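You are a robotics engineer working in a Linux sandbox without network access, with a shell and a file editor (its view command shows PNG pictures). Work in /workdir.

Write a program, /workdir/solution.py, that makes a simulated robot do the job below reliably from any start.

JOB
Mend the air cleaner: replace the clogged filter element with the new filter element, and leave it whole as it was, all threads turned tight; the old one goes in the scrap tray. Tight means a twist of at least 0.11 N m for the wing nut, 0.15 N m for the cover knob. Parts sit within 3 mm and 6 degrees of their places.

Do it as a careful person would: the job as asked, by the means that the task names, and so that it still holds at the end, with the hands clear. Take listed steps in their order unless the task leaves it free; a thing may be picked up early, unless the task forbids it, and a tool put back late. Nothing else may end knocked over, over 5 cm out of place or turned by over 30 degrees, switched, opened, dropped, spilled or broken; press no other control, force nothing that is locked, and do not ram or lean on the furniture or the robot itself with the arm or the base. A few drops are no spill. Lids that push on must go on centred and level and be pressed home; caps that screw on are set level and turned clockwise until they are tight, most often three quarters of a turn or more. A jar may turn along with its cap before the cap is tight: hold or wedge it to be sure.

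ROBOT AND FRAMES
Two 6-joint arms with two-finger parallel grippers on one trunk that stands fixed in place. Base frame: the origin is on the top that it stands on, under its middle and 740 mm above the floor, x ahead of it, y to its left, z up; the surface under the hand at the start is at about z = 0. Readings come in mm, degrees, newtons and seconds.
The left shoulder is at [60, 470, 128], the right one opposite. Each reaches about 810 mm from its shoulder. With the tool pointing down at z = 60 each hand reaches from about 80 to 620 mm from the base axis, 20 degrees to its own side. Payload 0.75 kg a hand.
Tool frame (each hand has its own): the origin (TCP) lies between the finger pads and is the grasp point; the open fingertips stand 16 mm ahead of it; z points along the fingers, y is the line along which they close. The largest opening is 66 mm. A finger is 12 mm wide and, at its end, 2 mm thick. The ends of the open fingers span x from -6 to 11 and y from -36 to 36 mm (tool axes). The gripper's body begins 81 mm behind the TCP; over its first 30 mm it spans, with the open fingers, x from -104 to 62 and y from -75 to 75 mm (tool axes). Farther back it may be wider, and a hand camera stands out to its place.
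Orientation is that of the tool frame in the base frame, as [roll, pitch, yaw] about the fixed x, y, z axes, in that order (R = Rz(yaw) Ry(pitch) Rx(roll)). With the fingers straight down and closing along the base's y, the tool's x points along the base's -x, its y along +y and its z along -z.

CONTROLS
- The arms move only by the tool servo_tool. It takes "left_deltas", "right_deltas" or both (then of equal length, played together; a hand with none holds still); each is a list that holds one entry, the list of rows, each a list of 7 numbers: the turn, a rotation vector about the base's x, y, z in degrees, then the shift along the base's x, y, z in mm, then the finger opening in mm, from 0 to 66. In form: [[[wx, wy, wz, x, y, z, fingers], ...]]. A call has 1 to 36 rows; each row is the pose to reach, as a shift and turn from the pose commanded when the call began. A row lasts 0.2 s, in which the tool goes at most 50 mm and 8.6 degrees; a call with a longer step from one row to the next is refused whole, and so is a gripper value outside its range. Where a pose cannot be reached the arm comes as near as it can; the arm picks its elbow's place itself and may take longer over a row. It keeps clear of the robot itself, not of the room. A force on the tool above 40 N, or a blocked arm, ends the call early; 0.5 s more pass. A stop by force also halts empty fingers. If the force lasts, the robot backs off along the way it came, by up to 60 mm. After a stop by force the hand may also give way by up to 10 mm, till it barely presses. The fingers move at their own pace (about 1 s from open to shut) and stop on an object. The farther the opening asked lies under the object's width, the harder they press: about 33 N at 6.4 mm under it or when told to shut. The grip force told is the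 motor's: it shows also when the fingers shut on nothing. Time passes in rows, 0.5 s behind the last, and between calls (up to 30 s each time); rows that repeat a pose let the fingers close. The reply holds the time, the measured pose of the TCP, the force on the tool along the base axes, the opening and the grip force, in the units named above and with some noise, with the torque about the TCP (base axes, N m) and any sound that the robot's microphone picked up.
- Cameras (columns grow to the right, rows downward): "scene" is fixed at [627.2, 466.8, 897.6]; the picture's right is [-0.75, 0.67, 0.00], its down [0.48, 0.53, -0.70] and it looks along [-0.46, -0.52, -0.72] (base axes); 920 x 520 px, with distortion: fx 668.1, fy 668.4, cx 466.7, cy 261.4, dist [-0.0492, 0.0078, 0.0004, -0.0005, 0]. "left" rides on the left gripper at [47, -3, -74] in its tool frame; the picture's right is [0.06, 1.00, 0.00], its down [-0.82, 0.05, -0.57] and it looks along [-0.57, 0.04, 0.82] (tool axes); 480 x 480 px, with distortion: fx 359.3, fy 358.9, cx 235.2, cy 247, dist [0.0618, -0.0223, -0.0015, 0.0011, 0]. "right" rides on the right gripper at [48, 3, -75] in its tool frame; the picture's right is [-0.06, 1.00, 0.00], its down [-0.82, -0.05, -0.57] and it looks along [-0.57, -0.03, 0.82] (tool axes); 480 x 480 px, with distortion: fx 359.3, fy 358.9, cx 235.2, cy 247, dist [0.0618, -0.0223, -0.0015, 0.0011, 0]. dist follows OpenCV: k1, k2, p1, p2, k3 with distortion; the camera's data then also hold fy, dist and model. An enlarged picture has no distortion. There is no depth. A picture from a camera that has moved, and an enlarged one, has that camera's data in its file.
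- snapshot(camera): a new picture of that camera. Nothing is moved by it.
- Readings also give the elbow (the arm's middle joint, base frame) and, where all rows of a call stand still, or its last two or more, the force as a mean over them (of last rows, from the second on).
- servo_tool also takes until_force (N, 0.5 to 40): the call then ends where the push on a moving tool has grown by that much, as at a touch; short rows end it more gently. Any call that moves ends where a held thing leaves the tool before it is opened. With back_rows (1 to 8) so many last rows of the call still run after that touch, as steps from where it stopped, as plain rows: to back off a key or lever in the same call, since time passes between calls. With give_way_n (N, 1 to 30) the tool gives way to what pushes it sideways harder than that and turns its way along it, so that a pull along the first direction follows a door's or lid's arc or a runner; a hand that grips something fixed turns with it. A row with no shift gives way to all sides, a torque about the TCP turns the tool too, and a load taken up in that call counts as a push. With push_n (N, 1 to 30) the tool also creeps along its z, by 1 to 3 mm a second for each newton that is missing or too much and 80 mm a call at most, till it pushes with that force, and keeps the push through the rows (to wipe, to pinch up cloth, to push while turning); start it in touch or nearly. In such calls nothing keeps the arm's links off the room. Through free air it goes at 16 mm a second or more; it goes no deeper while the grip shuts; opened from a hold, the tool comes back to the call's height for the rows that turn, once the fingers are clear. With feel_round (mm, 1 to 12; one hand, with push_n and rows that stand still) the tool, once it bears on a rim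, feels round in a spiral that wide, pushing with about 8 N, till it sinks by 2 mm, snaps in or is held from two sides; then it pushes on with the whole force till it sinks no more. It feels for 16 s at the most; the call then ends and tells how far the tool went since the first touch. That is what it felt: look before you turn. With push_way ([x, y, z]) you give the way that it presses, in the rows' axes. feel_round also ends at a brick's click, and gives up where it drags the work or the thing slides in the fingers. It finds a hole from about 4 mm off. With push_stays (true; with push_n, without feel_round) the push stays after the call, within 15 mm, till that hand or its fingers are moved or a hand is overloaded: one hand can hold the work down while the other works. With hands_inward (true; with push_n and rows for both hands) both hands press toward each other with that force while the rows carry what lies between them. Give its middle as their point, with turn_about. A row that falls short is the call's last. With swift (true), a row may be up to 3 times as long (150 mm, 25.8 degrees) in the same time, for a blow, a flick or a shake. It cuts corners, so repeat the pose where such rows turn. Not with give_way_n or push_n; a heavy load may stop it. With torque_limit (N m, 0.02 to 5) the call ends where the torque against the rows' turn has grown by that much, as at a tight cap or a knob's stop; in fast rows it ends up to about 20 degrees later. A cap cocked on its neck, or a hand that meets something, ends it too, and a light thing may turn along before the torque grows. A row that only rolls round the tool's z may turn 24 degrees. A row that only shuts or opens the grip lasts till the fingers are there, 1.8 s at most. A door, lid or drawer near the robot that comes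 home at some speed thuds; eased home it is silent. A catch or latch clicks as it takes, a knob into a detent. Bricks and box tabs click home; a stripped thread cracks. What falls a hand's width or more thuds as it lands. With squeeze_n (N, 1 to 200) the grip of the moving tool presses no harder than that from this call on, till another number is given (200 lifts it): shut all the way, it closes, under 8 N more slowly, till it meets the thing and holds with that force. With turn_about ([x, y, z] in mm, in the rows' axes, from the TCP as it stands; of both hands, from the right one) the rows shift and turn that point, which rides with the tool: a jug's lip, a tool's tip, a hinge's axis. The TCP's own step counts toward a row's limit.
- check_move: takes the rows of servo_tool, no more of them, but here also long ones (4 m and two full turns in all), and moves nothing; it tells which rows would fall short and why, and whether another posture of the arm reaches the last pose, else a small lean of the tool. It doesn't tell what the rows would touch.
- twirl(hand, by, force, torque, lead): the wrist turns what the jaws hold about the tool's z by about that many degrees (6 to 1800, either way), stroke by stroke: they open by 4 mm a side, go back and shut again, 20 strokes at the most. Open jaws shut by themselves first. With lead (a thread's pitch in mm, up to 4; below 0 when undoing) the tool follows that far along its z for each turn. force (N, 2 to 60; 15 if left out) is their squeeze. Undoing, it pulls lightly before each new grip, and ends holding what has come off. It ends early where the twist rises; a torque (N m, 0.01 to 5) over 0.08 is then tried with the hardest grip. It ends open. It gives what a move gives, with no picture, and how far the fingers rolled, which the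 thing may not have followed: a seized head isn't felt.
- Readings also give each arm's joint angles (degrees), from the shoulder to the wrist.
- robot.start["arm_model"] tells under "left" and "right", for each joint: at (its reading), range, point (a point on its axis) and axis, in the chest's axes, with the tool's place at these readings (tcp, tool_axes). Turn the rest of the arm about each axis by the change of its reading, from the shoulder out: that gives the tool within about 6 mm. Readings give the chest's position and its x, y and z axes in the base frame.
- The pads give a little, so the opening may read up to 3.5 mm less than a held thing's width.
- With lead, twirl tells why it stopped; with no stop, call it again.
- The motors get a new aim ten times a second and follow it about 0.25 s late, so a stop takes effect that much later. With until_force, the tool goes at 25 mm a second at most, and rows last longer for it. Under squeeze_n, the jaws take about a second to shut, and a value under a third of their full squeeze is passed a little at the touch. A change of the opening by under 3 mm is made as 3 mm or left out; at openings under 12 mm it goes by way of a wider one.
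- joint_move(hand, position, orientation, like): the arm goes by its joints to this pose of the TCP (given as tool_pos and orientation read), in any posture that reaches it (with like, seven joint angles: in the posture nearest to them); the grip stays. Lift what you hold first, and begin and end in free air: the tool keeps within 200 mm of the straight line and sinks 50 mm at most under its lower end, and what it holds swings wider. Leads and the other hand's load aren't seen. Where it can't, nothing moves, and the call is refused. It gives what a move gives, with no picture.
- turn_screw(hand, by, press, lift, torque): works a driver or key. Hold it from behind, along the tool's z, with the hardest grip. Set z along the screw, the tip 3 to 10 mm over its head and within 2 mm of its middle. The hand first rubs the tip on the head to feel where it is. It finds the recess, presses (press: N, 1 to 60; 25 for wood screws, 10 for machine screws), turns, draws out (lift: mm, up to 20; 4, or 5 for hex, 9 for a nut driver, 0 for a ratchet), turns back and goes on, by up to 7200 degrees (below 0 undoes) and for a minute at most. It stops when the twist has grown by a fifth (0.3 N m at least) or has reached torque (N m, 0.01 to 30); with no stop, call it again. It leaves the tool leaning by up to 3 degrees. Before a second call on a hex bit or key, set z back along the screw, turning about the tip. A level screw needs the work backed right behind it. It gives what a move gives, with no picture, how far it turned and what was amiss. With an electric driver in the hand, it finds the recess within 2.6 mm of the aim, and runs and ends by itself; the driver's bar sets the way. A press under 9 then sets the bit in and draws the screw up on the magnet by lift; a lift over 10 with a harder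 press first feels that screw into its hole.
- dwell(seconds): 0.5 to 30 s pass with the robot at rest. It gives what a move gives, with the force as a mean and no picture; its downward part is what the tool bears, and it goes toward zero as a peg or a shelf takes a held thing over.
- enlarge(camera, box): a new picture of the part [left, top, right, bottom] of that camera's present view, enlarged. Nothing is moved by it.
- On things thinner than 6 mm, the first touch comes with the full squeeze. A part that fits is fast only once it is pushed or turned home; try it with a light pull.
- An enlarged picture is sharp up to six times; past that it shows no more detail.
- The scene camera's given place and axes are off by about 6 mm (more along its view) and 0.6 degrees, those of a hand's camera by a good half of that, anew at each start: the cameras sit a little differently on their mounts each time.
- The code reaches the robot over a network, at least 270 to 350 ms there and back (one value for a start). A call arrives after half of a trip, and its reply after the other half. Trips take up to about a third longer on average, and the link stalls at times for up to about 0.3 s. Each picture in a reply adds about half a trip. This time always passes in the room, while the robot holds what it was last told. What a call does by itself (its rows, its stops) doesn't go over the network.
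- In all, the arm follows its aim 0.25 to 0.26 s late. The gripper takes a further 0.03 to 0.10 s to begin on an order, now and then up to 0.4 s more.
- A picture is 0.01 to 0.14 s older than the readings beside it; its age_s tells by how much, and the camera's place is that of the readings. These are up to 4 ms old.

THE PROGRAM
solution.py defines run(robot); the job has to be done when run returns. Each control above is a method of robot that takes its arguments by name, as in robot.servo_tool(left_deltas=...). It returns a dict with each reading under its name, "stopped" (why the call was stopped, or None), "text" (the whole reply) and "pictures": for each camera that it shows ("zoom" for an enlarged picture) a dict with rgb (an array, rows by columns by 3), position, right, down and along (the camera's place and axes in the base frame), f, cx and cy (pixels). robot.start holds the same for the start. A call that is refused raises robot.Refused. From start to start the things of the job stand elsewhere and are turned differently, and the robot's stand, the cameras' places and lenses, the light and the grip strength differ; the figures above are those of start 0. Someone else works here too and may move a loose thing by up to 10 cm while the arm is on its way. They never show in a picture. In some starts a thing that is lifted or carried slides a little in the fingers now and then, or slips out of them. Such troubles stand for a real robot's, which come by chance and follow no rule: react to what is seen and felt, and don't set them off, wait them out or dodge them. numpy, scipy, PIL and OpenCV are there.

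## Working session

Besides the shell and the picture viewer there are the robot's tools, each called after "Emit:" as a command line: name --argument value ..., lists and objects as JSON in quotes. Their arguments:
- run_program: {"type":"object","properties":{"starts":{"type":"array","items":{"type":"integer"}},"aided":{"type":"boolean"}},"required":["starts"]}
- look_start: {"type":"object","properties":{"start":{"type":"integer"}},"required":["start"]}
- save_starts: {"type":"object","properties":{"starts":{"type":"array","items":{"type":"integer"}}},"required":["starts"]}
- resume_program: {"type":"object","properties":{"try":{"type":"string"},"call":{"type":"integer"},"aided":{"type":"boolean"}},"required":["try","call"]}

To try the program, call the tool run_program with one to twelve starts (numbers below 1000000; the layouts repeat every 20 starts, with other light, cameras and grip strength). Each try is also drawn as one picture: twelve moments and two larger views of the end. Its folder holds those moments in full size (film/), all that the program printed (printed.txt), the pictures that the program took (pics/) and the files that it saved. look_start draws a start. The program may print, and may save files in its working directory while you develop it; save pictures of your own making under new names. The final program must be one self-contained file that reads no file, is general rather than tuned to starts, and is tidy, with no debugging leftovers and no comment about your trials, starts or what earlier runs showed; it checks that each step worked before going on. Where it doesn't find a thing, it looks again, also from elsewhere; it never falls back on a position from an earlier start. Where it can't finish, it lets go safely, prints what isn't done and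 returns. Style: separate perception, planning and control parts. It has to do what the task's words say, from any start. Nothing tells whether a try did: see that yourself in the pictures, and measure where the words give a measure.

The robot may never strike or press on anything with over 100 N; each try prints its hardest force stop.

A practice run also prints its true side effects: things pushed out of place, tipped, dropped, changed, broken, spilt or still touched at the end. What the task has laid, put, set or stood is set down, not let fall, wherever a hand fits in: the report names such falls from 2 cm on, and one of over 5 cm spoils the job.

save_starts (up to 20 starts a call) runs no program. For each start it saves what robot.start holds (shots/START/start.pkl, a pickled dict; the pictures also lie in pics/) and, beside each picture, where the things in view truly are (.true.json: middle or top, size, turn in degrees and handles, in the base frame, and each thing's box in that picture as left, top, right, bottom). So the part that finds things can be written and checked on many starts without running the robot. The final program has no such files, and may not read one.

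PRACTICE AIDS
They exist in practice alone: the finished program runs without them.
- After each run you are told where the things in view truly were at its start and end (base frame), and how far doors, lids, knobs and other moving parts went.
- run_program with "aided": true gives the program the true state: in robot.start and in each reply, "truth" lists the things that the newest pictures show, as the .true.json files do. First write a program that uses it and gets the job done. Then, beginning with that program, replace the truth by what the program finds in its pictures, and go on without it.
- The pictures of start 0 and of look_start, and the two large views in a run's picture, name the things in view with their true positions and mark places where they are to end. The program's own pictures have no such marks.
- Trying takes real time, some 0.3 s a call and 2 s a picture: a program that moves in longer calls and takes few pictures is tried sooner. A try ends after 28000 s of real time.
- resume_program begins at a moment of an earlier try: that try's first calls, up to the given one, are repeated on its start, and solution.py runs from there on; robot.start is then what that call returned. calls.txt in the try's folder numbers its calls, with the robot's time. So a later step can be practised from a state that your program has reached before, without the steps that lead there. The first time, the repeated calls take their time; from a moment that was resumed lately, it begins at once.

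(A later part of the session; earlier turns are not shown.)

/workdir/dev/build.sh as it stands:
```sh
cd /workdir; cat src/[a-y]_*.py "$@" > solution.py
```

```bash
cd /workdir; cat src/f_arm.py
```

```text
class Arm:
    """Moves one hand in true coordinates, against the errors of its readings and the friction of its joints."""

    def __init__(self, robot, side):
        self.robot, self.side = robot, side
        self.chain = Chain(robot.start, side)
        self._note(robot.start)
        self.ways = np.zeros(6)
        self.drag = {1: [6.0], -1: [4.0]}
        self.command, self.adrift = self.read, True  # adrift: the robot's commanded pose is only roughly known
        self.opening = min(self.width, 66.0)
        self.errors = np.zeros(13)
        self.mount = None
        self.gains = None
        self.part, self.held = None, None
        self.nose = 0.0  # how far ahead of the hand lies the point that is steered

    def _note(self, reply):
        def reading(name):
            return np.array(reply[f"{self.side}_{name}"], float)

        axes = Rotation.from_euler("xyz", reading("orientation"), degrees=True).as_matrix()
        self.read = pose(reading("tool_pos"), axes) @ PADS
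        self.posture = reading("joint angles")
        self.angles = self.chain.solve(self.read, self.posture[JOINTS])
        self.width = float(reading("width"))
        self.force = reading("contact_force")
        self.torque = reading("torque")
        self.stopped = reply["stopped"]
        self.fell_short = "out of reach" in reply["text"]

    def true_pose(self, angles, errors=None):
        """The hand's true pose at joint angles as they are read."""
        errors = self.errors if errors is None else errors
        hand = nudged(self.chain.forward(angles + errors[:6])[0], errors[6:9])
        return hand @ pose([*errors[9:11], 0], turn([*errors[11:13], 0]))

    @property
    def hand(self):
        return self.true_pose(self.angles)

    @property
    def shoulder(self):
        return self.chain.points[1] + self.errors[6:9]

    def bearing(self, position):
        """The direction from the shoulder to a position."""
        x, y, _ = position - self.shoulder
        return np.degrees(np.arctan2(y, x))

    def facing(self, position, yaw):
        """Of the two headings along a yaw, the one that leads away from the shoulder."""
        bearing = self.bearing(position)
        return bearing + wrapped(yaw - bearing, 180)

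    def twist(self, hand):
        return wrapped(heading_of(hand) - self.bearing(hand[:3, 3]))

    def reach_left(self, position):
        """How much farther the arm could stretch with the fingers straight down at a position."""
        return self.chain.span - norm(position + [0, 0, self.chain.hand_length] - self.shoulder)

    def at_ease(self, hand):
        """Tells whether the arm reaches a pose with all its joints well off their stops."""
        angles = self._angles_for(hand, self.angles)
        slack = np.minimum(angles - self.chain.low, self.chain.high - angles)
        return slack.min() > 5 and norm(gap(self.true_pose(angles), hand)) < 1

    def within_reach(self, hand):
        """The pose, drawn toward the shoulder as far as needed."""
        inward = -3 * along(self.bearing(hand[:3, 3]))
        for _ in range(100):
            if self.reach_left(hand[:3, 3]) < 8:
                hand = nudged(hand, inward)
        return hand

    def fit_errors(self, sightings):
        """Explain sightings (joint angles, true pose) by offsets of the joints, the base and the hand."""
        spread = np.r_[[3] * 6, 25, 25, 3, 1, 1, 0.3, 0.3]

        def misses(errors):
            gaps = [gap(self.true_pose(angles, errors), true) for angles, true in sightings]
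            return np.r_[np.ravel(gaps / np.repeat([0.3, 0.12], 3)), errors / spread]

        self.errors = least_squares(misses, self.errors, loss="soft_l1", f_scale=2, x_scale=spread).x

    def _angles_for(self, hand, guess):
        """Joint angles, as they will read, for a true pose."""
        plain = hand @ inverse(pose([*self.errors[9:11], 0], turn([*self.errors[11:13], 0])))
        return self.chain.solve(nudged(plain, -self.errors[6:9]), guess + self.errors[:6]) - self.errors[:6]

    def _aim(self, angles):
        return self.chain.forward(angles)[0]

    def _lag(self):
        return self.chain.solve(self.command, self.angles) - self.angles

    def _lead(self, angles, ways):
        """How far the aim of each joint has to lead it to turn it one way (1), the other (-1) or not at all (0)."""
        lever = norm((self._aim(angles)[:3, 3] - self.chain.points[1])[:2])
        sag = np.array([0.03, -lever / 405, -0.35, 0, -0.1, 0.03])
        friction = np.array([0.15, lever / 590, 0.36, 0.12, 0.16, 0.15])
        return sag + ways * friction

    def play(self, commands, **options):
        """Run through commanded poses. Tells whether the rows ran to their end."""
        rows, last = [], self.command @ inverse(PADS)
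        for command in commands:
            step = gap(last, command @ inverse(PADS))
            count = int(max(norm(step[:3]) / 48, norm(step[3:]) / (25 if options.get("swift") else 8.4))) + 1
            rows += [nudged(last, step * (k + 1) / count) for k in range(count)]
            last = rows[-1]
        for first in range(0, len(rows), 36):
            start = self.command @ inverse(PADS)
            deltas = [[*np.roll(gap(start, row), 3).tolist(), float(self.opening)] for row in rows[first:first + 36]]
            self._note(self.robot.servo_tool(**{f"{self.side}_deltas": [deltas]}, **options))
            self.command = rows[first:first + 36][-1] @ PADS
            if self.stopped or self.fell_short:
                lag = np.clip(0 if self.stopped else self._lag(), self._lead(self.angles, -1), self._lead(self.angles, 1))
                self.command, self.adrift = self._aim(self.angles + lag), True
            if self.stopped:
                break
        if self.part and (self.width < 1.5 or "left the tool" in (self.stopped or "")):
            part, self.part, self.nose = self.part, None, 0.0
            raise Trouble(f"the {part.name} left the fingers")
        return not self.stopped

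    def anchor(self):
        """In free air, tell the robot the commanded pose outright if the two have come apart."""
        if self.adrift:
            tool = self.command @ inverse(PADS)
            angles = Rotation.from_matrix(tool[:3, :3]).as_euler("xyz", degrees=True)
            try:
                self._note(self.robot.joint_move(hand=self.side, position=tool[:3, 3].tolist(),
                                                 orientation=angles.tolist(), like=self.posture.tolist()))
            except self.robot.Refused:
                return
            self.adrift = bool(self.stopped)

    def _follow(self, hands, **options):
        """Go through true poses, leading each joint by its friction."""
        commands, angles = [], self.angles
        for hand in hands:
            earlier, angles = angles, self._angles_for(hand, angles)
            self.ways = np.clip((angles - earlier) / 0.06, -1, 1)
            commands.append(self._aim(angles + self._lead(angles, self.ways)))
        return self.play(commands, **options)

    def travel(self, *hands, opening=None, pace=7):
        """Go through free air by way of these poses, never rolling the wrist through its end stop."""
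        self.opening = self.opening if opening is None else opening
        path = [self.hand]
        for end in hands:
            start = path[-1]
            leans = [inverse(downward(p[:3, 3], heading_of(p))) @ p for p in (start, end)]
            lean = gap(*leans)[3:]
            swing = self.twist(end) - self.twist(start) + wrapped(self.bearing(end[:3, 3]) - self.bearing(start[:3, 3]))
            count = int(max(norm(end[:3, 3] - start[:3, 3]) / 30, (abs(swing) + norm(lean)) / pace)) + 1
            path += [downward(start[:3, 3] * (1 - share) + end[:3, 3] * share, heading_of(start) + swing * share)
                     @ nudged(leans[0], np.r_[0, 0, 0, lean * share]) for share in np.arange(1, count + 1) / count]
        if not self._follow(path[1:], swift=pace > 8):
            raise Trouble(f"the {self.side} hand was stopped on its way")

    def _slopes(self):
        hand, slopes = self.chain.forward(self.angles + self.errors[:6])
        slopes[:3] += np.radians(np.cross(slopes[3:].T, self.nose * hand[:3, 2])).T
        return slopes

    def _gap_to(self, target):
        nose = pose([0, 0, self.nose])
        return gap(self.hand @ nose, target @ nose)

    def _turns(self, shift, joints):
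        """Turns of only these joints for a short step, true in place and as near as can be in direction."""
        weights, turns = np.repeat([1, 0.2], 3), np.zeros(6)
        turns[joints] = np.linalg.lstsq(self._slopes()[:, joints] * weights[:, None], shift * weights, rcond=None)[0]
        return turns

    def _step(self, turns, ways=None):
        """Turn the joints a little. One that has stuck so far keeps part of the lead that it had."""
        if np.abs(turns).max() > 20:
            raise Trouble(f"the {self.side} hand is far off its way")
        self.ways = np.sign(turns) * (np.abs(turns) > 0.04) if ways is None else ways
        edge = self._lead(self.angles, self.ways)
        beyond = self._lag() - edge
        return self.play([self._aim(self.angles + turns + edge + 0.6 * beyond * (self.ways * beyond >= 0))])

    def _note_drag(self, way):
        """After a rise (way 1) or descent (-1) through free air, note the force that the joints' friction shows as."""
        if np.all((self.ways * self._slopes()[2] * way)[[SHOULDER, ELBOW]] > 0):
            self.drag[way] = self.drag[way][-6:] + [-way * self.force[2]]

    def hover(self, target, height):
        """Come down the last 21 mm to a height over the target, with the hand set true, ready to glide."""
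        for above in (14, 7, 0):
            shift = self._gap_to(nudged(target, [0, 0, height + above]))
            shift[2] = min(shift[2], -3)
            turns = self._turns(shift, [SWING, SHOULDER, ELBOW, *WRIST])
            if self._step(turns if abs(turns[SWING]) > 0.15 else self._turns(shift, [SHOULDER, ELBOW, *WRIST])):
                self._note_drag(-1)

    def go_straight(self, target):
        """Go slowly along a straight line. Tells whether nothing stopped the hand."""
        step = gap(self.hand, target)
        count = int(norm(step[:3]) / 12) + 1
        return self._follow([nudged(self.hand, step * (k + 1) / count) for k in range(count)])

    def rise(self, height):
        """Go straight up through free air."""
        if self.go_straight(nudged(self.hand, [0, 0, height])):
            self._note_drag(1)

    def _steering(self, target):
        """The step to a pose. A hand that has come to lean is held by something and is not steered sideways."""
        error = self._gap_to(target)
        error[:2] *= ramp(norm(error[3:5]), 3.5, 2.5)
        return error

    def glide(self, target, longest=7.0, force=5.0):
        """Rise or sink to a pose in steps that each make up for the sideways error of the last.

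        Shoulder and elbow never turn back, so that their friction shows as a steady force.
        Returns how far short of the target's height the hand was held up by a force beyond that, or 0.
        """
        way, earlier = int(np.sign(target[2, 3] - self.hand[2, 3])), []
        for _ in range(60):
            error = self._steering(target)
            left = error[2] * way
            if left < 0.7:
                return 0.0
            pushed = earlier and -way * self.force[2] > np.median(self.drag[way]) + force
            if pushed or (len(earlier) > 3 and earlier[-4] - left < 0.5):
                break
            earlier.append(left)
            shift = np.r_[np.clip(error[:2], -3, 3), way * left / np.ceil(left / longest), 0.4 * error[3:5], error[5]]
            onward = way * np.sign(self._slopes()[2])
            turns = self._turns(shift, [SHOULDER, ELBOW, *WRIST])
            turns = self._turns(shift, [j for j in (SHOULDER, ELBOW) if turns[j] * onward[j] > 0] + WRIST)
            ways = np.sign(turns) * (np.abs(turns) > 0.04)
            ways[[SHOULDER, ELBOW]] = onward[[SHOULDER, ELBOW]]
            if not self._step(turns, ways):
                break
        return max(0.0, (target[2, 3] - self.hand[2, 3]) * way)

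    def settle(self, target, depth):
        """Glide the last few mm to a pose, ending no more than depth under it, or to a touch."""
        for _ in range(3):
            if -depth < self.hand[2, 3] - target[2, 3] < 0.7:
                return
            if self.glide(target, longest=3, force=3) > 0:
                return self.relax()

    def trim(self, target, within=0.45):
        """Bring the hand right over or under a pose by the wrist alone, which has the least friction."""
        for _ in range(6):
            error = self._steering(target) * [1, 1, 0, 0, 0, 1]
            if norm(error[:2]) < within:
                return
            self._step(self._turns(error, WRIST))

    def shift(self, target):
        """Go a short way sideways to a pose, and get there closely."""
        for _ in range(2):
            if self._follow([target]):
                break
        self.trim(target)

    def relax(self):
        """Stop pushing on whatever the hand touches."""
        self.play([self._aim(self.angles + self._lead(self.angles, 0))])

    def grip(self, opening, squeeze=200):
        self.opening = opening
        self.play([self.command], squeeze_n=squeeze)

    def grasp(self, part, where):
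        """Shut the fingers on a part that lies at that pose."""
        self.grip(0, part.squeeze)
        if abs(self.width - part.width) > 3:
            raise Trouble(f"the fingers missed the {part.name}")
        held = inverse(self.hand) @ where
        yaw = yaw_of(where) - heading_of(self.hand)
        yaw = yaw - wrapped(yaw, 180) if part.bulky else yaw if part.period else 0
        lean = np.degrees(np.arctan2(-held[0, 2], -held[2, 2]))
        axes = turn([0, 180 + lean * (abs(lean) > 12), 0]) @ turn([0, 0, yaw])
        self.part, self.held = part, pose(held[:3, 3] * [1, 0, 1], axes)

    def pose_for(self, where, heading):
        """The hand's pose, near that heading, that brings the held part to a place."""
        spin = heading - heading_of(where @ inverse(self.held))
        spin -= wrapped(spin, 180) if self.part.bulky else 0
        return where @ upright([0, 0, 0], spin) @ inverse(self.held)

    @property
    def load(self):
        """The pose of the held part."""
        return self.hand @ self.held

    def release(self, opening):
        self.part, self.nose = None, 0.0
        self.relax()
        self.grip(opening)

    def roll(self, axis, angle, rise=0.0, press=0.0, pace=7.5, **options):
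        """Turn the hand about an upright axis, anticlockwise as seen from above, aiming press mm too low."""
        start, count = self.hand, int(abs(angle) / pace) + 1
        return self._follow([
            pose(axis + turn([0, 0, angle * share]) @ (start[:3, 3] - axis) + [0, 0, rise * share - press],
                 turn([0, 0, angle * share]) @ start[:3, :3])
            for share in np.arange(1, count + 1) / count], swift=pace > 8, **options)

    def wind(self, angle):
        """Turn the hand's aim clockwise a little further. Returns the torque against that."""
        self.play([self.command @ pose(axes=turn([0, 0, angle]))])
        return self.torque[2]

    def look(self):
        """A view from the hand's camera once the arm has settled, with the fingers masked."""
        self._note(self.robot.dwell(seconds=0.5))
        view = View(self.robot.snapshot(camera=self.side)["pictures"][self.side], self.gains)
        self.gains = view.gains
        if self.mount is None:
            self.mount = fit_mount(view, inverse(self.read) @ view.camera, self.width)
        view.camera = self.hand @ self.mount
        view.hide(placed(fingers(self.width) + finger_roots(self.width), self.hand))
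        return view
```

```bash
cd /workdir; sed -n 1,330p src/g_job.py
```

```text
# ======================================================================
# The job
# ======================================================================

CLEAR_HEIGHT = 140.0
NOT_HOME = 3.0  # a part that sits higher than this over its seat has not gone on


class Workplace:
    """Takes the two arms about the bench and keeps track of what lies where."""

    def __init__(self, robot):
        self.robot = robot
        self.arms = [Arm(robot, side) for side in ("left", "right")]
        self.bench = Bench()
        self.busy = None  # the arm that is out over the bench
        self.setbacks = 0  # in the present step; after each, a round part is taken from another side
        self.arm = self.cleaner = self.axis = self.heading = None

    # ---- Moving about ----

    def other(self, arm):
        return self.arms[arm is self.arms[0]]

    @staticmethod
    def station(arm, ahead, inward, swing):
        side = np.sign(arm.shoulder[1])
        return downward(arm.shoulder + [ahead, -side * inward, 170], -side * swing)

    def withdraw(self, arm):
        """Take a hand to its own side of the bench."""
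        self.fly(arm, self.station(arm, 160, 90, 45))
        self.busy = None

    def fly(self, arm, hand, opening=None):
        """Go to a pose by way of a height at which the hand and its load clear everything."""
        if self.busy is self.other(arm):
            self.withdraw(self.busy)
        self.busy, start = arm, arm.hand
        height = CLEAR_HEIGHT + (arm.part.hold if arm.part else 25)
        route = []
        if norm((hand - start)[:2, 3]) > 15 or abs(arm.twist(hand) - arm.twist(start)) > 15:
            route = [arm.within_reach(nudged(end, [0, 0, height - end[2, 3]]))
                     for end in (start, hand) if end[2, 3] < height - 2]
        arm.travel(*route, hand, opening=None if arm.part else opening)
        arm.anchor()

    def approach(self, arm, hand, height, opening=None):
        self.fly(arm, nudged(hand, [0, 0, height + 21]), opening)
        arm.hover(hand, height)

    # ---- Looking about ----

    def view_from(self, arm, hand):
        self.fly(arm, arm.within_reach(hand), 66)
        view = arm.look()
        if arm.part:
            view.hide(placed(arm.part.shape, arm.load), 20)
        return view

    def view_of(self, arm, where, swing=0):
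        """A view from above of a place on the bench."""
        heading = arm.bearing(where[:3, 3]) + swing
        return self.view_from(arm, downward(np.r_[where[:2, 3], 220] - 65 * along(heading), heading))

    def lookouts(self, arm):
        """Views of an arm's half of the bench."""
        for station in ((110, 80, 120), (130, 80, 85), (280, 90, 90), (250, 300, 90), (90, 270, 90)):
            yield self.view_from(arm, self.station(arm, *station))

    def first_views(self):
        yield View(self.robot.snapshot(camera="scene")["pictures"]["scene"])
        for arm in self.arms:
            yield from self.lookouts(arm)

    def views_around(self, arm, where):
        for swing in (0, 70, -70):
            yield self.view_of(arm, where, swing)

    def search_views(self, arm, near):
        yield from self.views_around(arm, near)
        for each in (arm, self.other(arm)):
            yield from self.lookouts(each)

    def survey(self):
        """Find the things, choose the arm that works on the cleaner and learn the errors of both arms."""
        for arm in self.arms:
            self.withdraw(arm)
        cleaner = spare = None
        for view in self.first_views():
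            cleaner = find(view, CLEANER, spread=LOOSELY) if cleaner is None else cleaner
            spare = find(view, NEW_ELEMENT, spread=LOOSELY) if spare is None else spare
            if cleaner is not None and spare is not None:
                break
        else:
            raise Trouble("the air cleaner or the new filter element is nowhere to be seen")
        self.axis = cleaner[:3, 3] * [1, 1, 0]
        self.cleaner = upright(self.axis, yaw_of(cleaner))
        self.arm = max(self.arms, key=lambda arm: min(arm.reach_left(self.axis), arm.reach_left(spare[:3, 3])))
        self.heading = self.arm.facing(self.axis, yaw_of(cleaner))
        self.bench.put(CLEANER, self.cleaner)
        self.bench.put(NEW_ELEMENT, spare)
        for arm in (self.other(self.arm), self.arm):
            self.calibrate(arm)
            for view in self.lookouts(arm):
                self.bench.add_view(view)
                for thing in (NEW_ELEMENT, TRAY):
                    self.bench.put(thing, find(view, thing, self.bench.places.get(thing)))
        self.bench.places[POST] = pose(self.arm.errors[6:9])
        if TRAY not in self.bench.places and self.take_stock(self.other(self.arm), self.cleaner, [TRAY]):
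            raise Trouble("the scrap tray is nowhere to be seen")

    def calibrate(self, arm):
        """Look at the cleaner from several sides and fit the arm's errors to how it shows."""
        ahead, side = arm.facing(self.axis, self.heading), np.sign(arm.shoulder[1])
        posts = [(0, 110, 215), (25, 180, 185), (-25, 170, 185)]
        if arm is self.arm:
            posts += [(-45, 45, 190), (0, 20, 172), (70, 25, 185), (120, 40, 185), (155, 20, 172)]
        sightings = []
        for swing, back, z in posts:
            heading = ahead + side * swing
            view = self.view_from(arm, downward(self.axis - back * along(heading) + [0, 0, z], heading))
            radius = 15 if len(sightings) > 1 else 70
            seen = locate(view, CLEANER.shape, self.cleaner, radius, 0 if sightings else 30, LOOSELY)
            if convincing(seen):
                sightings.append((arm.angles, self.cleaner @ inverse(seen.pose) @ arm.hand))
                arm.fit_errors(sightings)
                view.camera = arm.hand @ arm.mount
                self.bench.add_view(view)
        if len(sightings) < 0.6 * len(posts):
            raise Trouble(f"the {arm.side} hand's camera does not make out the air cleaner")

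    def loose_things(self):
        return [thing for thing in (TRAY, *PARTS) if thing in self.bench.places]

    def take_stock(self, arm, near, things):
        """Look around a place, then over the whole bench, till these things are found. Returns those that are not."""
        for view in self.search_views(arm, near):
            found = {thing: find(view, thing, self.bench.places.get(thing, near)) for thing in things}
            for thing, where in found.items():
                self.bench.put(thing, where)
            self.bench.add_view(view)
            things = [thing for thing in things if found[thing] is None]
            if not things:
                break
        return things

    def checked(self, arm, plan):
        """Plan a place on the bench and look at it; plan anew if something has been moved there."""
        for _ in range(3):
            where = plan()
            view = self.view_of(arm, where)
            if not self.bench.surprises(view, where[:3, 3]).any():
                return where
            for thing in self.loose_things():
                last = self.bench.places[thing]
                seen = find(view, thing, last)
                if seen is not None and 5 < norm((seen - last)[:2, 3]) < 130:
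                    self.bench.put(thing, seen)
            self.bench.block(self.bench.surprises(view, where[:3, 3]))
        return plan()

    def see_on_bench(self, view, thing):
        """The pose of a thing, which is sought where it was last seen and else anywhere in the view."""
        last = self.bench.places[thing]
        seen = locate(view, thing.shape, last, 12, thing.period)
        where = seen.pose if convincing(seen) else find(view, thing, last)
        if where is None:
            raise Trouble(f"the {thing.name} is not where it was")
        self.bench.put(thing, where)
        return where

    def see_held(self, arm):
        """Measure how the held part lies in the fingers. Tells whether that is anything like it should."""
        part, view = arm.part, arm.look()
        if norm(arm.load[:2, 3] - self.axis[:2]) < 10:
            view.hide(self.stud_over(part, arm.load[2, 3]))
        for rocking in (3, 0.3):  # a slight lean shows too poorly to be believed
            seen = locate(view, part.shape, arm.load, 6, 0 if part.bulky else min(part.period, 72),
                          (3, 1, 2, 0.3, rocking, 1 if part.bulky else 6))
            if norm(gap(arm.load, seen.pose)[3:5]) > (1.8 if part is NEW_ELEMENT else 4):
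                break
        if convincing(seen):
            arm.held = inverse(arm.hand) @ seen.pose
        return convincing(seen)

    def stud_over(self, part, z):
        """What sticks out of a part that sits at that height."""
        return placed(stud(z + (8 if part is NUT else part.height)), self.cleaner)

    # ---- Picking up and putting down ----

    def by_cleaner(self, where):
        return norm((where - self.cleaner)[:2, 3]) < 120

    def grip_at(self, arm, part, where, heading=None):
        if self.by_cleaner(where) and not part.bulky and not arm.part:
            return plan_leaning_grip(arm, part, where, self.axis)
        if heading is None:
            heading = arm.facing(self.axis, self.heading) + (part.period < 180) * (0, 45, -45)[self.setbacks % 3]
        return plan_grip(self.bench.obstacles(part, RESERVED), arm, part, where, heading)

    def pick(self, arm, part):
        """Take a part from where it lies."""
        hand = self.grip_at(arm, part, self.bench.places[part])
        for _ in range(5):
            aim = hand
            self.approach(arm, backed_off(aim, part, 40), 0, bench_opening(part))
            hand = self.grip_at(arm, part, self.see_on_bench(arm.look(), part), heading_of(aim))
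            if norm(gap(aim, hand)[:3]) < 8 and abs(gap(aim, hand)[5]) < 10:
                break
        else:
            raise Trouble(f"the hand does not get over the {part.name}")
        if part.bulky and tilt_of(hand) > 12:
            arm.go_straight(backed_off(hand, part, 15))
            arm.shift(hand)
        elif arm.glide(backed_off(hand, part, 6), longest=9) > 0:
            raise Trouble(f"the fingers ran into something at the {part.name}")
        else:
            arm.settle(nudged(hand, [0, 0, -2 if part is WASHER else 0]), 6 if part in SCRAP else 3)
        where = self.see_on_bench(arm.look(), part)
        hand = self.grip_at(arm, part, where, heading_of(hand))
        ahead, aside, below = (hand - arm.hand)[:3, 3] @ arm.hand[:3, :3]
        if abs(ahead) > (10 if part in SCRAP else 4) or abs(aside) > 4 or below > 4:
            raise Trouble(f"the fingers are not around the {part.name}")
        arm.grasp(part, where)
        del self.bench.places[part]
        arm.rise(40)

    def set_down(self, arm, where):
        """Stand the held part at a place and let go of it."""
        part = arm.part
        heading = heading_of(self.grip_at(arm, part, where))
        self.approach(arm, plan_release(arm, where, heading), 20)
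        lies_well = self.see_held(arm)
        hand = plan_release(arm, where, heading)
        if lies_well and arm.glide(nudged(hand, [0, 0, 7])) > 7:
            raise Trouble(f"something is in the way of the {part.name}")
        arm.glide(nudged(hand, [0, 0, -8]), longest=3, force=3.5)
        self.bench.put(part, upright([*arm.load[:2, 3], where[2, 3]], yaw_of(arm.load)))
        arm.release(bench_opening(part))
        arm.rise(40)
        self.see_on_bench(arm.look(), part)

    def taker_of(self, part):
        """The arm that takes a part from the bench to where it is to end."""
        if part in SCRAP:
            return max(self.arms, key=lambda arm: arm.reach_left(self.bench.places[TRAY][:3, 3]))
        return self.arm

    def room_for(self, arm, part):
        """A place near the cleaner where an arm can put a part down for the arm that is to take it."""
        obstacles = self.bench.obstacles(RESERVED if part in SCRAP else None)
        if self.taker_of(part) is arm:
            return plan_place(obstacles, [arm], part, self.heading, self.axis - 60 * along(self.heading))
        return plan_place(obstacles, self.arms, part, self.heading, self.axis * [1, 0, 0])

    def park(self, arm):
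        plan = partial(self.room_for, arm, arm.part)
        self.set_down(arm, plan() if arm.part.bulky else self.checked(arm, plan))


class Job(Workplace):
    """The work on the cleaner's stud, and the order of the steps."""

    def __init__(self, robot):
        super().__init__(robot)
        self.raised = dict.fromkeys(PARTS, 0.0)  # how far above its seat a part sits while it is on the stud
        self.homes = {}  # where each part showed on the stud, seen from the hand that was about to take it
        self.dodge = np.zeros(2)  # how far the new element is aimed away from where it has caught on the sleeve
        self.to_do = ([("take off", self.remove, part) for part in (KNOB, COVER, NUT, WASHER, SEAL, OLD_ELEMENT)]
                      + [("fit", self.install, part) for part in (NEW_ELEMENT, SEAL, WASHER, NUT, COVER, KNOB)]
                      + [("scrap", self.scrap, OLD_ELEMENT)])

    # ---- Seeing parts on the stud ----

    def height_of(self, part):
        return part.seat + max(0.0, self.raised[part])

    def sight_on_stud(self, view, part, z):
        """The pose of a part that is taken to sit on the stud at that height, and how far off that it shows."""
        seen = locate(view, part.shape, nudged(self.cleaner, [0, 0, z]), 4, 0 if part.bulky else part.period,
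                      (1.5, 1.5, 1.5, 0.5, 0.5, 4))
        return seen.pose, norm(seen.pose[:3, 3] - self.axis - [0, 0, z]) if convincing(seen) else np.inf

    def see_on_stud(self, part):
        view = self.arm.look()
        view.hide(self.stud_over(part, self.height_of(part)))
        where, miss = self.sight_on_stud(view, part, self.height_of(part))
        if miss > 5:
            raise Trouble(f"the {part.name} is not in its place")
        return where

    def seek_on_stud(self, part):
        """Tells whether a part is on the stud at any height, and notes that height."""
        expected = self.height_of(part)
        for swing in (0, 40):
            heading = self.heading + swing * np.sign(self.arm.shoulder[1])
            z = max(STUD_TIP + 12, expected + part.hold + 35)
            view = self.view_from(self.arm, downward(self.axis + [0, 0, z], heading))
            view.hide(self.stud_over(part, expected))
            miss, z = self.sight_on_stud(view, part, expected)[1], expected
            if miss > 3:
                others = np.arange(part.seat, STUD_TIP - part.bore + 3, 6)
                miss, z = min([(miss - 1, z)] + [(self.sight_on_stud(view, part, z)[1], z) for z in others])
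            if miss < 4:
                self.raised[part] = z - part.seat
                return True
        return False

    def see_sleeve(self):
        for back, z in ((15, 125), (35, 145), (50, 170)):
            view = self.view_from(self.arm, downward(self.axis - back * along(self.heading) + [0, 0, z], self.heading))
            view.hide(placed(stud(OLD_ELEMENT.seat), self.cleaner))
            seen = locate(view, SLEEVE.shape, nudged(self.cleaner, [0, 0, OLD_ELEMENT.seat]), 16, 30,
                          (3, 3, 0.5, 0.3, 0.3, 5))
            if convincing(seen):
                return seen.pose
        raise Trouble("the foam sleeve is not in its place")

    def centre_sleeve(self):
        """Slide the loose sleeve to the middle if it is off. Returns the place for the element that goes into it."""
        arm, z = self.arm, SLEEVE_TOP + 5
        middle = np.mean([self.homes.get(part, self.cleaner)[:2, 3] for part in (WASHER, SEAL, OLD_ELEMENT)], axis=0)
        for allowed in (1.2, 1.2, 1.4, 1.6, 2.0, 2.5):
            sleeve = self.see_sleeve()
            offset, skew = sleeve[:2, 3] - middle, wrapped(yaw_of(sleeve) - self.heading, 180)
            if norm(offset) < allowed and abs(skew) < 2.5:
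```

```bash
cd /workdir; sed -n 331,640p src/g_job.py; cat src/z_run.py; cat dev/hook.py dev/m_job.py dev/m_near.py dev/slip2.py
```

```text
                return upright([*(middle + 0.8 * offset + self.dodge), 0], yaw_of(sleeve))
            hand = downward([*sleeve[:2, 3], z], self.heading + skew)
            self.approach(arm, hand, 20, 66)
            if arm.glide(hand, longest=5) > 3:
                raise Trouble("the fingers ran into something at the foam sleeve")
            arm.trim(hand)
            arm.grip(53)
            arm.shift(downward([*middle, z], self.heading))
            arm.grip(66)
            arm.rise(40)
        raise Trouble("the foam sleeve does not stay in the middle")

    # ---- Off the stud and onto it ----

    def over_stud(self, part, heading):
        return downward(self.axis + [0, 0, self.height_of(part) + part.hold], heading)

    def grasp_on_stud(self, part):
        arm, hand = self.arm, self.over_stud(part, self.heading)
        self.approach(arm, hand, 28, part.opening)
        hand[:2, 3] = (hand[:2, 3] + self.see_on_stud(part)[:2, 3]) / 2
        arm.glide(nudged(hand, [0, 0, 7]))
        if arm.glide(hand, longest=3.5) > 3:
            raise Trouble(f"the fingers ran into something at the {part.name}")
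        arm.relax()
        where = self.see_on_stud(part)
        self.homes.setdefault(part, where)
        arm.grasp(part, upright([*where[:2, 3], self.height_of(part)], yaw_of(where)))

    def lift_off(self, arm):
        """Draw the held part up off the stud, if it is on it. Tells whether it is free."""
        if norm(arm.load[:2, 3] - self.axis[:2]) > 15 or arm.load[2, 3] > STUD_TIP + 6:
            return True
        top = nudged(arm.hand, [0, 0, STUD_TIP + 9 - arm.load[2, 3]])
        for count in range(7):
            aim = nudged(top, spiral(count))
            if count:
                arm.glide(nudged(aim, [0, 0, arm.hand[2, 3] - top[2, 3] - 4]), longest=2.5, force=3)
            if arm.glide(aim, longest=8, force=10) < 3:
                return True
        return False

    def slide_on(self, part, heading, home):
        """Lower the held part over the stud, feeling round in a spiral wherever it catches."""
        arm, level, count = self.arm, STUD_TIP - part.bore, 0
        self.raised[part] = THREAD_LENGTH if part in TIGHT else 0.0
        rest = self.height_of(part)
        enough = rest + NOT_HOME * (2 if part is NUT else 1)
        arm.nose = part.hold if part is NEW_ELEMENT else 0.0

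        def hand(z):
            return arm.pose_for(upright(np.r_[home[:2, 3], z] + spiral(count), yaw_of(home)), heading)

        for _ in range(24):
            error, reached = gap(arm.hand, hand(level)), np.inf
            if norm(error[:2]) < 4 and norm(error[3:]) < 2.2:
                arm.glide(hand(level + 4), longest=4.5)
                arm.trim(hand(level + 4))
                arm.glide(hand(rest - 5), longest=3.5, force=4)
                reached = arm.load[2, 3]
                if reached > enough:
                    level, count = reached, (count + 1) % 9 if reached > level - 4 else 0
                    arm.glide(hand(level + 7.5), longest=9, force=10)
            elif part is NEW_ELEMENT and level < SLEEVE_TOP + 5:
                self.dodge += np.clip(8 * arm.load[:2, 2], -0.7, 0.7)  # it swings toward the end that has caught
                raise Trouble(f"the {part.name} catches on the foam sleeve")
            else:
                level = STUD_TIP - part.bore
                self.lift_off(arm)
                self.approach(arm, hand(level), 13)
            if not self.see_held(arm):
                raise Trouble(f"the {part.name} lies askew in the fingers")
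            if max(reached, arm.load[2, 3] - NOT_HOME) <= enough:
                return
        raise Trouble(f"the {part.name} does not go on")

    # ---- Threads ----

    def sweep(self):
        """The least and greatest heading of a screwing stroke. They keep the wrist off its stops and the post."""
        bearing = self.arm.bearing(self.axis)
        middle = bearing - np.clip(bearing, -65, 65)
        return middle - 90, middle + 90

    def sweep_heading(self):
        return self.arm.bearing(self.axis) + self.arm.twist(self.arm.hand)

    def grasp_to_turn(self, part, way):
        """Take a fresh hold of the knob or the nut, to turn it anticlockwise (way 1) or clockwise (-1)."""
        arm, start = self.arm, self.sweep()[way < 0]
        hand = self.over_stud(part, start)
        if norm((hand - arm.hand)[:3, 3]) > 15 or arm.opening != part.opening:
            self.approach(arm, hand, 14, part.opening)
        else:
            arm.travel(nudged(hand, [0, 0, 12]), pace=20)
        where = upright(self.axis + [0, 0, self.height_of(part)], start)
        if part is NUT:
            wings = yaw_of(self.see_on_stud(NUT))
            heading = start + way * np.clip((way * (wings - start) + 35) % 180 - 35, -10, 120)
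            hand, where = self.over_stud(part, heading), upright(where[:3, 3], wings)
            if abs(heading - start) > 8:
                arm.travel(nudged(hand, [0, 0, 16]), pace=20)
            arm.grip(23)
        if arm.glide(hand, longest=4) > 3.5:
            raise Trouble(f"the fingers ran into something at the {part.name}")
        if arm.hand[2, 3] < hand[2, 3] - 2.5:
            arm.glide(hand, longest=4)
        arm.grasp(part, where)

    def follows_pull(self):
        return self.arm.glide(nudged(self.arm.hand, [0, 0, 5]), longest=2, force=5) == 0

    def unscrew(self, part):
        """Turn a part until it comes free, and keep hold of it."""
        arm = self.arm
        for _ in range(24):
            self.grasp_to_turn(part, 1)
            angle = self.sweep()[1] - self.sweep_heading()
            if not arm.roll(self.axis, angle, PITCH * angle / 360, pace=15):
                raise Trouble(f"the hand was stopped while it turned the {part.name}")
            self.raised[part] = min(self.raised[part] + PITCH * angle / 360, THREAD_LENGTH)
            if self.raised[part] > 4.4 and self.follows_pull():
                return
            arm.release(part.opening)
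            if part not in self.homes and self.raised[part] > 2.5:
                self.homes[part] = self.see_on_stud(part)
        raise Trouble(f"the {part.name} does not come off")

    def screw_tight(self, part):
        arm, (end, _) = self.arm, self.sweep()
        while self.raised[part] > -3 * PITCH:
            fresh = arm.part is not None
            if not fresh:
                self.grasp_to_turn(part, -1)
            start = self.sweep_heading()
            pace = 5 if self.raised[part] < 1.7 else 7.5 if fresh else 15
            ran = arm.roll(self.axis, end - start, PITCH * (end - start) / 360, 3 if fresh else 0, pace, torque_limit=0.12)
            tight = not ran and self.wind_up(part, end - 10)
            if fresh and part is KNOB and self.follows_pull():
                raise Trouble("the cover knob has not caught its thread")
            self.raised[part] -= PITCH * max(start - self.sweep_heading(), 30) / 360
            arm.release(part.opening)
            if tight:
                return
        raise Trouble(f"the {part.name} does not get tight")

    def wind_up(self, part, end):
        """Turn on in small steps. Tells whether the twist has come to well over what counts as tight."""
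        peak = 0.0
        for _ in range(50):
            if self.sweep_heading() < end:
                break
            torque = self.arm.wind(4)
            peak = max(peak, torque)
            if peak > TIGHT[part] + 0.19 or (peak > TIGHT[part] + 0.1 and torque < 0.6 * peak):
                return True
        return False

    # ---- The steps ----

    def move_to_room(self, part):
        """Take a part that lies awkwardly with whichever hand can, and stand it in a roomy place."""
        for arm in (self.arm, self.other(self.arm)):
            hand = self.grip_at(arm, part, self.bench.places[part])
            if arm.at_ease(hand) and arm.at_ease(backed_off(hand, part, 60)):
                self.pick(arm, part)
                return self.free_hand(arm)
        raise Trouble(f"neither hand can take the {part.name} where it lies")

    def fetch(self, arm, part):
        """Take a part from the bench. If the arm cannot take it from straight above, it is first moved."""
        where = self.checked(arm, lambda: self.bench.places[part])
        if not can_take(arm, part, where[:3, 3]) or tilt_of(self.grip_at(arm, part, where)) > 12:
            self.move_to_room(part)
        self.pick(arm, part)

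    def remove(self, part):
        if part in self.bench.places:
            return
        if part.bulky:
            self.checked(self.arm, partial(self.room_for, self.arm, part))
        if part in TIGHT:
            self.unscrew(part)
        else:
            self.grasp_on_stud(part)
        if not self.lift_off(self.arm):
            raise Trouble(f"the {part.name} sticks on the stud")
        self.park(self.arm)

    def install(self, part):
        arm = self.arm
        if self.raised[part] > NOT_HOME:
            self.remove(part)
        if part in self.bench.places:
            home = self.centre_sleeve() if part is NEW_ELEMENT else self.homes.get(part, self.cleaner)
            self.fetch(arm, part)
            self.slide_on(part, self.sweep()[1] if part in TIGHT else self.heading, home)
        if part in TIGHT:
            self.screw_tight(part)
        elif arm.part:
            arm.release(part.opening)
        arm.rise(25)
        if not self.seek_on_stud(part) or self.raised[part] > NOT_HOME:
            raise Trouble(f"the {part.name} has not gone home")

    def in_tray(self, part):
        """Look for the tray. Tells whether a part has been set down inside it."""
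        arm = self.taker_of(part)
        if self.take_stock(arm, self.bench.places[TRAY], [TRAY]):
            raise Trouble("the scrap tray is nowhere to be seen")
        return np.all(np.abs((inverse(self.bench.places[TRAY]) @ self.bench.places[part])[:2, 3]) < 40)

    def scrap(self, part):
        for _ in range(3):
            if self.in_tray(part):
                return
            arm = self.taker_of(part)
            self.fetch(arm, part)
            self.set_down(arm, nudged(self.bench.places[TRAY], [0, 0, TRAY_FLOOR]))
        raise Trouble(f"the {part.name} does not get into the tray")

    # ---- Mishaps ----

    def free_hand(self, arm):
        """Put down whatever a hand holds, or leave it on the stud if it is fast there."""
        if arm.part and self.lift_off(arm):
            self.park(arm)
        elif arm.opening == 0:
            arm.release(min(66.0, arm.width + 16))

    @staticmethod
    def let_go(arm):
        """Lower what a hand still holds till it rests on something, and open the fingers."""
        if arm.part:
            arm.glide(nudged(arm.hand, [0, 0, -arm.hand[2, 3]]), longest=5)
            arm.release(66)

    def seek(self, arm, part, near):
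        """Find all that lies about, and with it a part that may have fallen. Returns the part in the form that it has."""
        forms = [form for form in PARTS if form.name == part.name]
        for form in forms:
            self.bench.places.pop(form, None)
        missing = self.take_stock(arm, near, list({*forms, *self.loose_things()}))
        for form in forms:
            if form not in missing:
                near = self.bench.places[form]
                if lies_flat(near) and not self.by_cleaner(near):
                    return form
        for spot in (self.cleaner, near):
            views = list(self.views_around(self.arm, spot))
            for form in forms:
                where = find_fallen(views, form, spot)
                if where is not None:
                    self.bench.put(form, where)
                    return form
        raise Trouble(f"the {part.name} is nowhere to be seen")

    def recover(self, part):
        """Free the hands, find out where the part is now, and move it to the bench if it lies awry."""
        arm = self.busy or self.arm
        near = self.bench.places.get(part, arm.hand)
        for each in (arm, self.other(arm)):
            self.free_hand(each)
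        if part not in self.bench.places and self.seek_on_stud(part):
            if not part.bulky or self.raised[part] <= NOT_HOME:
                return
        form = self.seek(arm, part, near)
        where = self.bench.places[form]
        if form in SCRAP:
            self.to_do = [(verb, step, form if each is part else each) for verb, step, each in self.to_do]
        if norm((where - self.cleaner)[:2, 3]) < 2.5 and tilt_of(where) < 4:  # it is on the stud after all
            self.raised[form] = self.bench.places.pop(form)[2, 3] - form.seat
        elif not lies_flat(where):
            self.move_to_room(form)

    def do_next_step(self, tries=8):
        for self.setbacks in range(tries):
            try:
                if self.setbacks:
                    self.recover(self.to_do[0][2])
                _, step, part = self.to_do[0]
                step(part)
                del self.to_do[0]
                return
            except Trouble:
                if self.setbacks == tries - 1:
                    raise

    def mend(self):
        self.survey()
        self.bench.places[RESERVED] = self.room_for(self.arm, OLD_ELEMENT)
        while self.to_do:
            self.do_next_step()

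    def leave(self):
        """Let go safely and take both hands away."""
        for arm in sorted(self.arms, key=lambda arm: arm is not self.busy):
            for action in (self.free_hand, self.let_go, self.withdraw):
                try:
                    action(arm)
                except (Trouble, self.robot.Refused) as trouble:
                    print(f"While clearing the {arm.side} hand: {trouble}.")


def run(robot):
    job = Job(robot)
    try:
        job.mend()
    except (Trouble, robot.Refused) as trouble:
        print(f"Stopped because {trouble}.")
        print("Not done: " + "; ".join(f"{verb} the {part.name}" for verb, _, part in job.to_do) + ".")
    job.leave()


# ---- dev hook ----
import pickle as _pk, sys as _sys
np.set_printoptions(precision=2, suppress=True, linewidth=200)
LOG=[]; _F=open('dev.txt','w'); RESUME=None; CUTAT=-1
def say(*a):
    print(' '.join(' '.join(str(x).split()) for x in a),file=_F,flush=True)
class Spy:
    def __init__(s,robot):
        s.r=robot; s.start=robot.start; s.Refused=robot.Refused; s.n=0; s.t=0; s.old=[]
        if RESUME:
            import glob
            rec=_pk.load(open(glob.glob('/workdir/runs/%s*/replies.pkl'%RESUME[0])[0],'rb')); [p.update(rgb=cv2.imdecode(np.frombuffer(p['rgb'],np.uint8),1)) for r in rec for p in (r.get('pictures') or {}).values() if isinstance(p['rgb'],bytes)]; s.start=rec[0]; s.old=rec[1:RESUME[1]+1]
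        s.rec=[s.start]; s.truth=s.start.get('truth',[]); s.known={t['name']:t for t in s.truth}; SPY[:]=[s]
    def __getattr__(s,name):
        def f(**kw):
            if s.n==CUTAT and not CUT: CUT.append(1); say('===== cut'); raise Cut()
            r=s.old[s.n] if s.n<len(s.old) else getattr(s.r,name)(**kw)
            s.n+=1; s.rec.append(r)
            if 'truth' in r and r.get('pictures'): s.truth=r['truth']; s.known.update({t['name']:t for t in s.truth})
            s.t=r.get('time',s.t); s.last=r
            return r
        return f
SPY=[]; CUT=[]
class Cut(BaseException): pass
def truth(robot,name):
    for t in robot.known.values():
        if name in t['name']: return t
def tr(robot,*names):
    for t in robot.truth:
        if any(n in t['name'] for n in names): say('   TRUE',t['name'],t.get('centre'),'yaw',t['yaw'],'tilt',t.get('tilt'),t.get('foot_top_z'))
_play=Arm.play
def play(s,rows,**o):
    ok=_play(s,rows,**o); T=s.hand; f=_sys._getframe(1); st=[]
    while f and len(st)<4 and f.f_code.co_name not in('run','<module>'):
        if f.f_code.co_name not in('_step','_follow'): st.append(f.f_code.co_name)
        f=f.f_back
    snd=[l for l in s.robot.last['text'].split('\n') if l and not l.startswith(('left_','right_','chest','time','stops so','stopped')) and 'joints allow' not in l]
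    say(s.robot.n,'t%.0f'%s.robot.t,s.side[0],'<'.join(st[:3]),np.round(T[:3,3],1),'h%.0f'%heading_of(T),'tl%.1f'%tilt_of(T),'lag',np.round(s._lag()[[1,2,4]],1),'F',np.round(s.force).astype(int),'Tz',s.torque[2],'w',s.width,(s.stopped or '')[:110],snd or '')
    return ok
Arm.play=play
_look=Arm.look
_anchor=Arm.anchor
def anchor(s):
    a=s.adrift; b=s.hand; _anchor(s)
    if a: say(s.robot.n,'t%.0f'%s.robot.t,s.side[0],'ANCHOR moved',np.round(gap(b,s.hand),1),'adrift',s.adrift,'lag',s._lag())
Arm.anchor=anchor
def callers(k=3,skip=('_step','_follow','<genexpr>','<listcomp>')):
    f=_sys._getframe(2); st=[]
    while f and len(st)<k and f.f_code.co_name not in('run','<module>'):
        if f.f_code.co_name not in skip: st.append(f.f_code.co_name)
        f=f.f_back
    return '<'.join(st)
def look(s):
    v=_look(s); v.n=s.robot.n
    LOG.append(dict(n=s.robot.n,side=s.side,truth=s.robot.last.get('truth'),camera=v.camera,mount=s.mount,hand=s.hand,read=s.read,width=s.width,by=callers(),tag=s.part.name if s.part else '',gains=v.gains,frame=frame(),seen=[]))
    return v
JOB=[]
def frame():
    """true frame -> the program's frame"""
    if not JOB or JOB[0].cleaner is None: return np.eye(4)
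    if len(JOB)<2:
        t=truth(SPY[0],'cleaner cover')
        if not t: return np.eye(4)
        y=yaw_of(JOB[0].cleaner); JOB.append(JOB[0].cleaner@inverse(upright([*t['centre'][:2],0],y+wrapped(t['yaw']-y,180)))); say('frame',gap(np.eye(4),JOB[1]))
    return JOB[1]
THINGS=(*PARTS,SLEEVE,TRAY)
_locate=locate
def locate(view,shape,guess,*a,**k):
    r=_locate(view,shape,guess,*a,**k); p=next((p for p in THINGS if p.shape is shape),None)
    name=p.name if p else 'stack'; t=truth(SPY[0],'cleaner cover' if name=='cover' else name) if SPY else None; d=''
    if t and t in SPY[0].truth and r.support:
        h=(p.height if p else 30)/2; c=carried(inverse(frame()),carried(r.pose,[0,0,h])); per=p.period if p else 180
        d='ERR %s yaw %.1f tilt %.1f/%s'%(np.round(c-t['centre'],1),wrapped(yaw_of(inverse(frame())@r.pose)-t['yaw'],per) if per else 0,tilt_of(r.pose),t.get('tilt'))
    if r.support and min(r[1:3])>.6 or 'sightings' not in callers(1): say('   SEE',name,callers(2),'c%.2f s%.2f v%.2f'%r[1:4],np.round(r.pose[:3,3],1),'moved',np.round(gap(guess,r.pose),1),d)
    if LOG and getattr(view,'n',0)==LOG[-1]['n']: LOG[-1]['seen'].append((name,guess,r.pose,r[1:3],a,k))
    return r
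_ji=Job.__init__
def _j(s,robot): JOB[:]=[s]; _ji(s,robot)
Job.__init__=_j
_ti=Trouble.__init__
def _t(s,*a): say('!!! TROUBLE',callers(4),*a); Exception.__init__(s,*a)
Trouble.__init__=_t
TAG=['']
Arm.look=look
def save(): _pk.dump(LOG,open('log.pkl','wb')); JOB and _pk.dump(dict(bare=JOB[0].bench.bare,things={k.name:[tuple(p) for p in placed(k.shape,v)] for k,v in JOB[0].bench.places.items()},errors=[a.errors for a in JOB[0].arms],cleaner=JOB[0].cleaner),open('bench.pkl','wb')); _pk.dump(squeeze(SPY[0].rec),open("replies.pkl","wb"))
_sur=Bench.surprises
def sur(s,view,p):
    r=_sur(s,view,p)
    if r.any(): say('!!! SURPRISE',callers(4),'view',view.n,'cells',r.sum(),'at',s.cells[r].mean(0),'near',p)
    return r
Bench.surprises=sur
_att=Job.do_next_step
def att(s):
    _,step,part=s.to_do[0]; say('=== STEP',step.__name__,part.name,'call',s.robot.n,'t',s.robot.t); r=_att(s)
    if step.__name__=='install':
        for t in s.robot.truth:
            if any(k in t['name'] for k in ('element','sleeve','washer','nut','cover')) and norm(carried(frame(),t['centre'])[:2]-s.axis[:2])<20:
                say('   END',t['name'],np.round(carried(frame(),t['centre'])-s.axis,1),'yaw',t['yaw'],'tilt',t.get('tilt'))
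    return r
Job.do_next_step=att
def squeeze(rec):
    for r in rec:
        for p in (r.get('pictures') or {}).values():
            if isinstance(p.get('rgb'),np.ndarray): p['rgb']=cv2.imencode('.png',np.ascontiguousarray(p['rgb']))[1].tobytes()
    return rec
def run(robot):
    robot=Spy(robot)
    try:
        j=Job(robot)
        try: j.mend(); say('DONE',robot.t)
        except (Trouble,robot.Refused) as t: say('FAILED',t)
        j.leave()
    finally: save()
SALT=0
def choose(rng):
    for part in (KNOB,NUT,WASHER,SEAL):
        k=rng.integers(3); s,t=rng.choice([-1,1],2); r=part.width/2+(12 if part is NUT else 0)
        SPOT[part]=[(s*rng.uniform(82,88),t*rng.uniform(0,22),10),(s*rng.uniform(0,70),t*(63+r+rng.uniform(0,12)),0),(s*(98+r),t*rng.uniform(0,30),0)][k]
    say('!!! DROP SPOTS',[(p.name,np.round(v).tolist()) for p,v in SPOT.items()]); return []
SPOT={}
_park=Workplace.park
def park(s,arm):
    part=arm.part
    if part not in SPOT or not can_take(arm,part,carried(s.cleaner,SPOT[part])): return _park(s,arm)
    v=SPOT.pop(part); p=carried(s.cleaner,v); d=s.axis-p; h=arm.facing(p,np.degrees(np.arctan2(d[1],d[0])))
    hand=downward(p+[0,0,part.hold+8],h); lean=np.copysign(22,along(h)@-d); hand=hand@pose([0,0,10])@pose(axes=turn([0,lean,0]))@pose([0,0,-10])
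    if not arm.at_ease(nudged(hand,[0,0,60])): say('!!! DROP skipped',part.name); return _park(s,arm)
    s.approach(arm,hand,30); arm.glide(hand); arm.release(part.width+14); arm.rise(60); say('!!! DROPPED',part.name,np.round(v)); raise Trouble('the %s left the fingers'%part.name)
Workplace.park=park


# ---- dev: let a held part fall at a chosen moment of a lift ----
PLAN=[]   # (part, caller, height of the underside from which it falls)
_play2=Arm.play
def play2(s,rows,**o):
    ok=_play2(s,rows,**o)
    for p in PLAN:
        if s.part is p[0] and p[1] in callers(6) and s.load[2,3]>p[2]:
            PLAN.remove(p); part,s.part,s.nose=s.part,None,0.; say('!!! DROPPED',part.name,p[1],round(s.load[2,3]) if s.part else round((s.hand@s.held)[2,3]))
            s.opening=min(66.,s.width+10); _play2(s,[s.command]); s.opening=0; _play2(s,[s.command])
            raise Trouble(f"the {part.name} left the fingers")
    return ok
Arm.play=play2
def seed(robot): return int(abs(sum(robot.start['right_tool_pos'])+robot.start['pictures']['scene']['position'][0]*7)*10)
_rec=Job.recover
def rec(s,part):
    try: return _rec(s,part)
    finally:
        t=truth(s.robot,'cleaner cover' if part is COVER else part.name); say('!!! RECOVERED?',part.name,part in s.bench.places,round(s.raised[part],1),'true',np.round(carried(inverse(s.cleaner)@frame(),t['centre'])),t.get('tilt'))
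Job.recover=rec
def run(robot):
    robot=Spy(robot); rng=np.random.default_rng(seed(robot)+SALT)
    PLAN[:]=choose(rng); say('!!! DROP PLAN',[(p[0].name,p[1],round(p[2])) for p in PLAN])
    try:
        j=Job(robot); _att.__defaults__=(4,)
        try: j.mend(); say('DONE',robot.t)
        except (Trouble,robot.Refused) as t: say('FAILED',t)
        j.leave()
    finally: save()
```

```bash
cd /workdir; sh dev/build.sh dev/hook.py dev/slip2.py dev/m_near.py; python -c "import ast;ast.parse(open('solution.py').read())"
```

```text
(no output)
```

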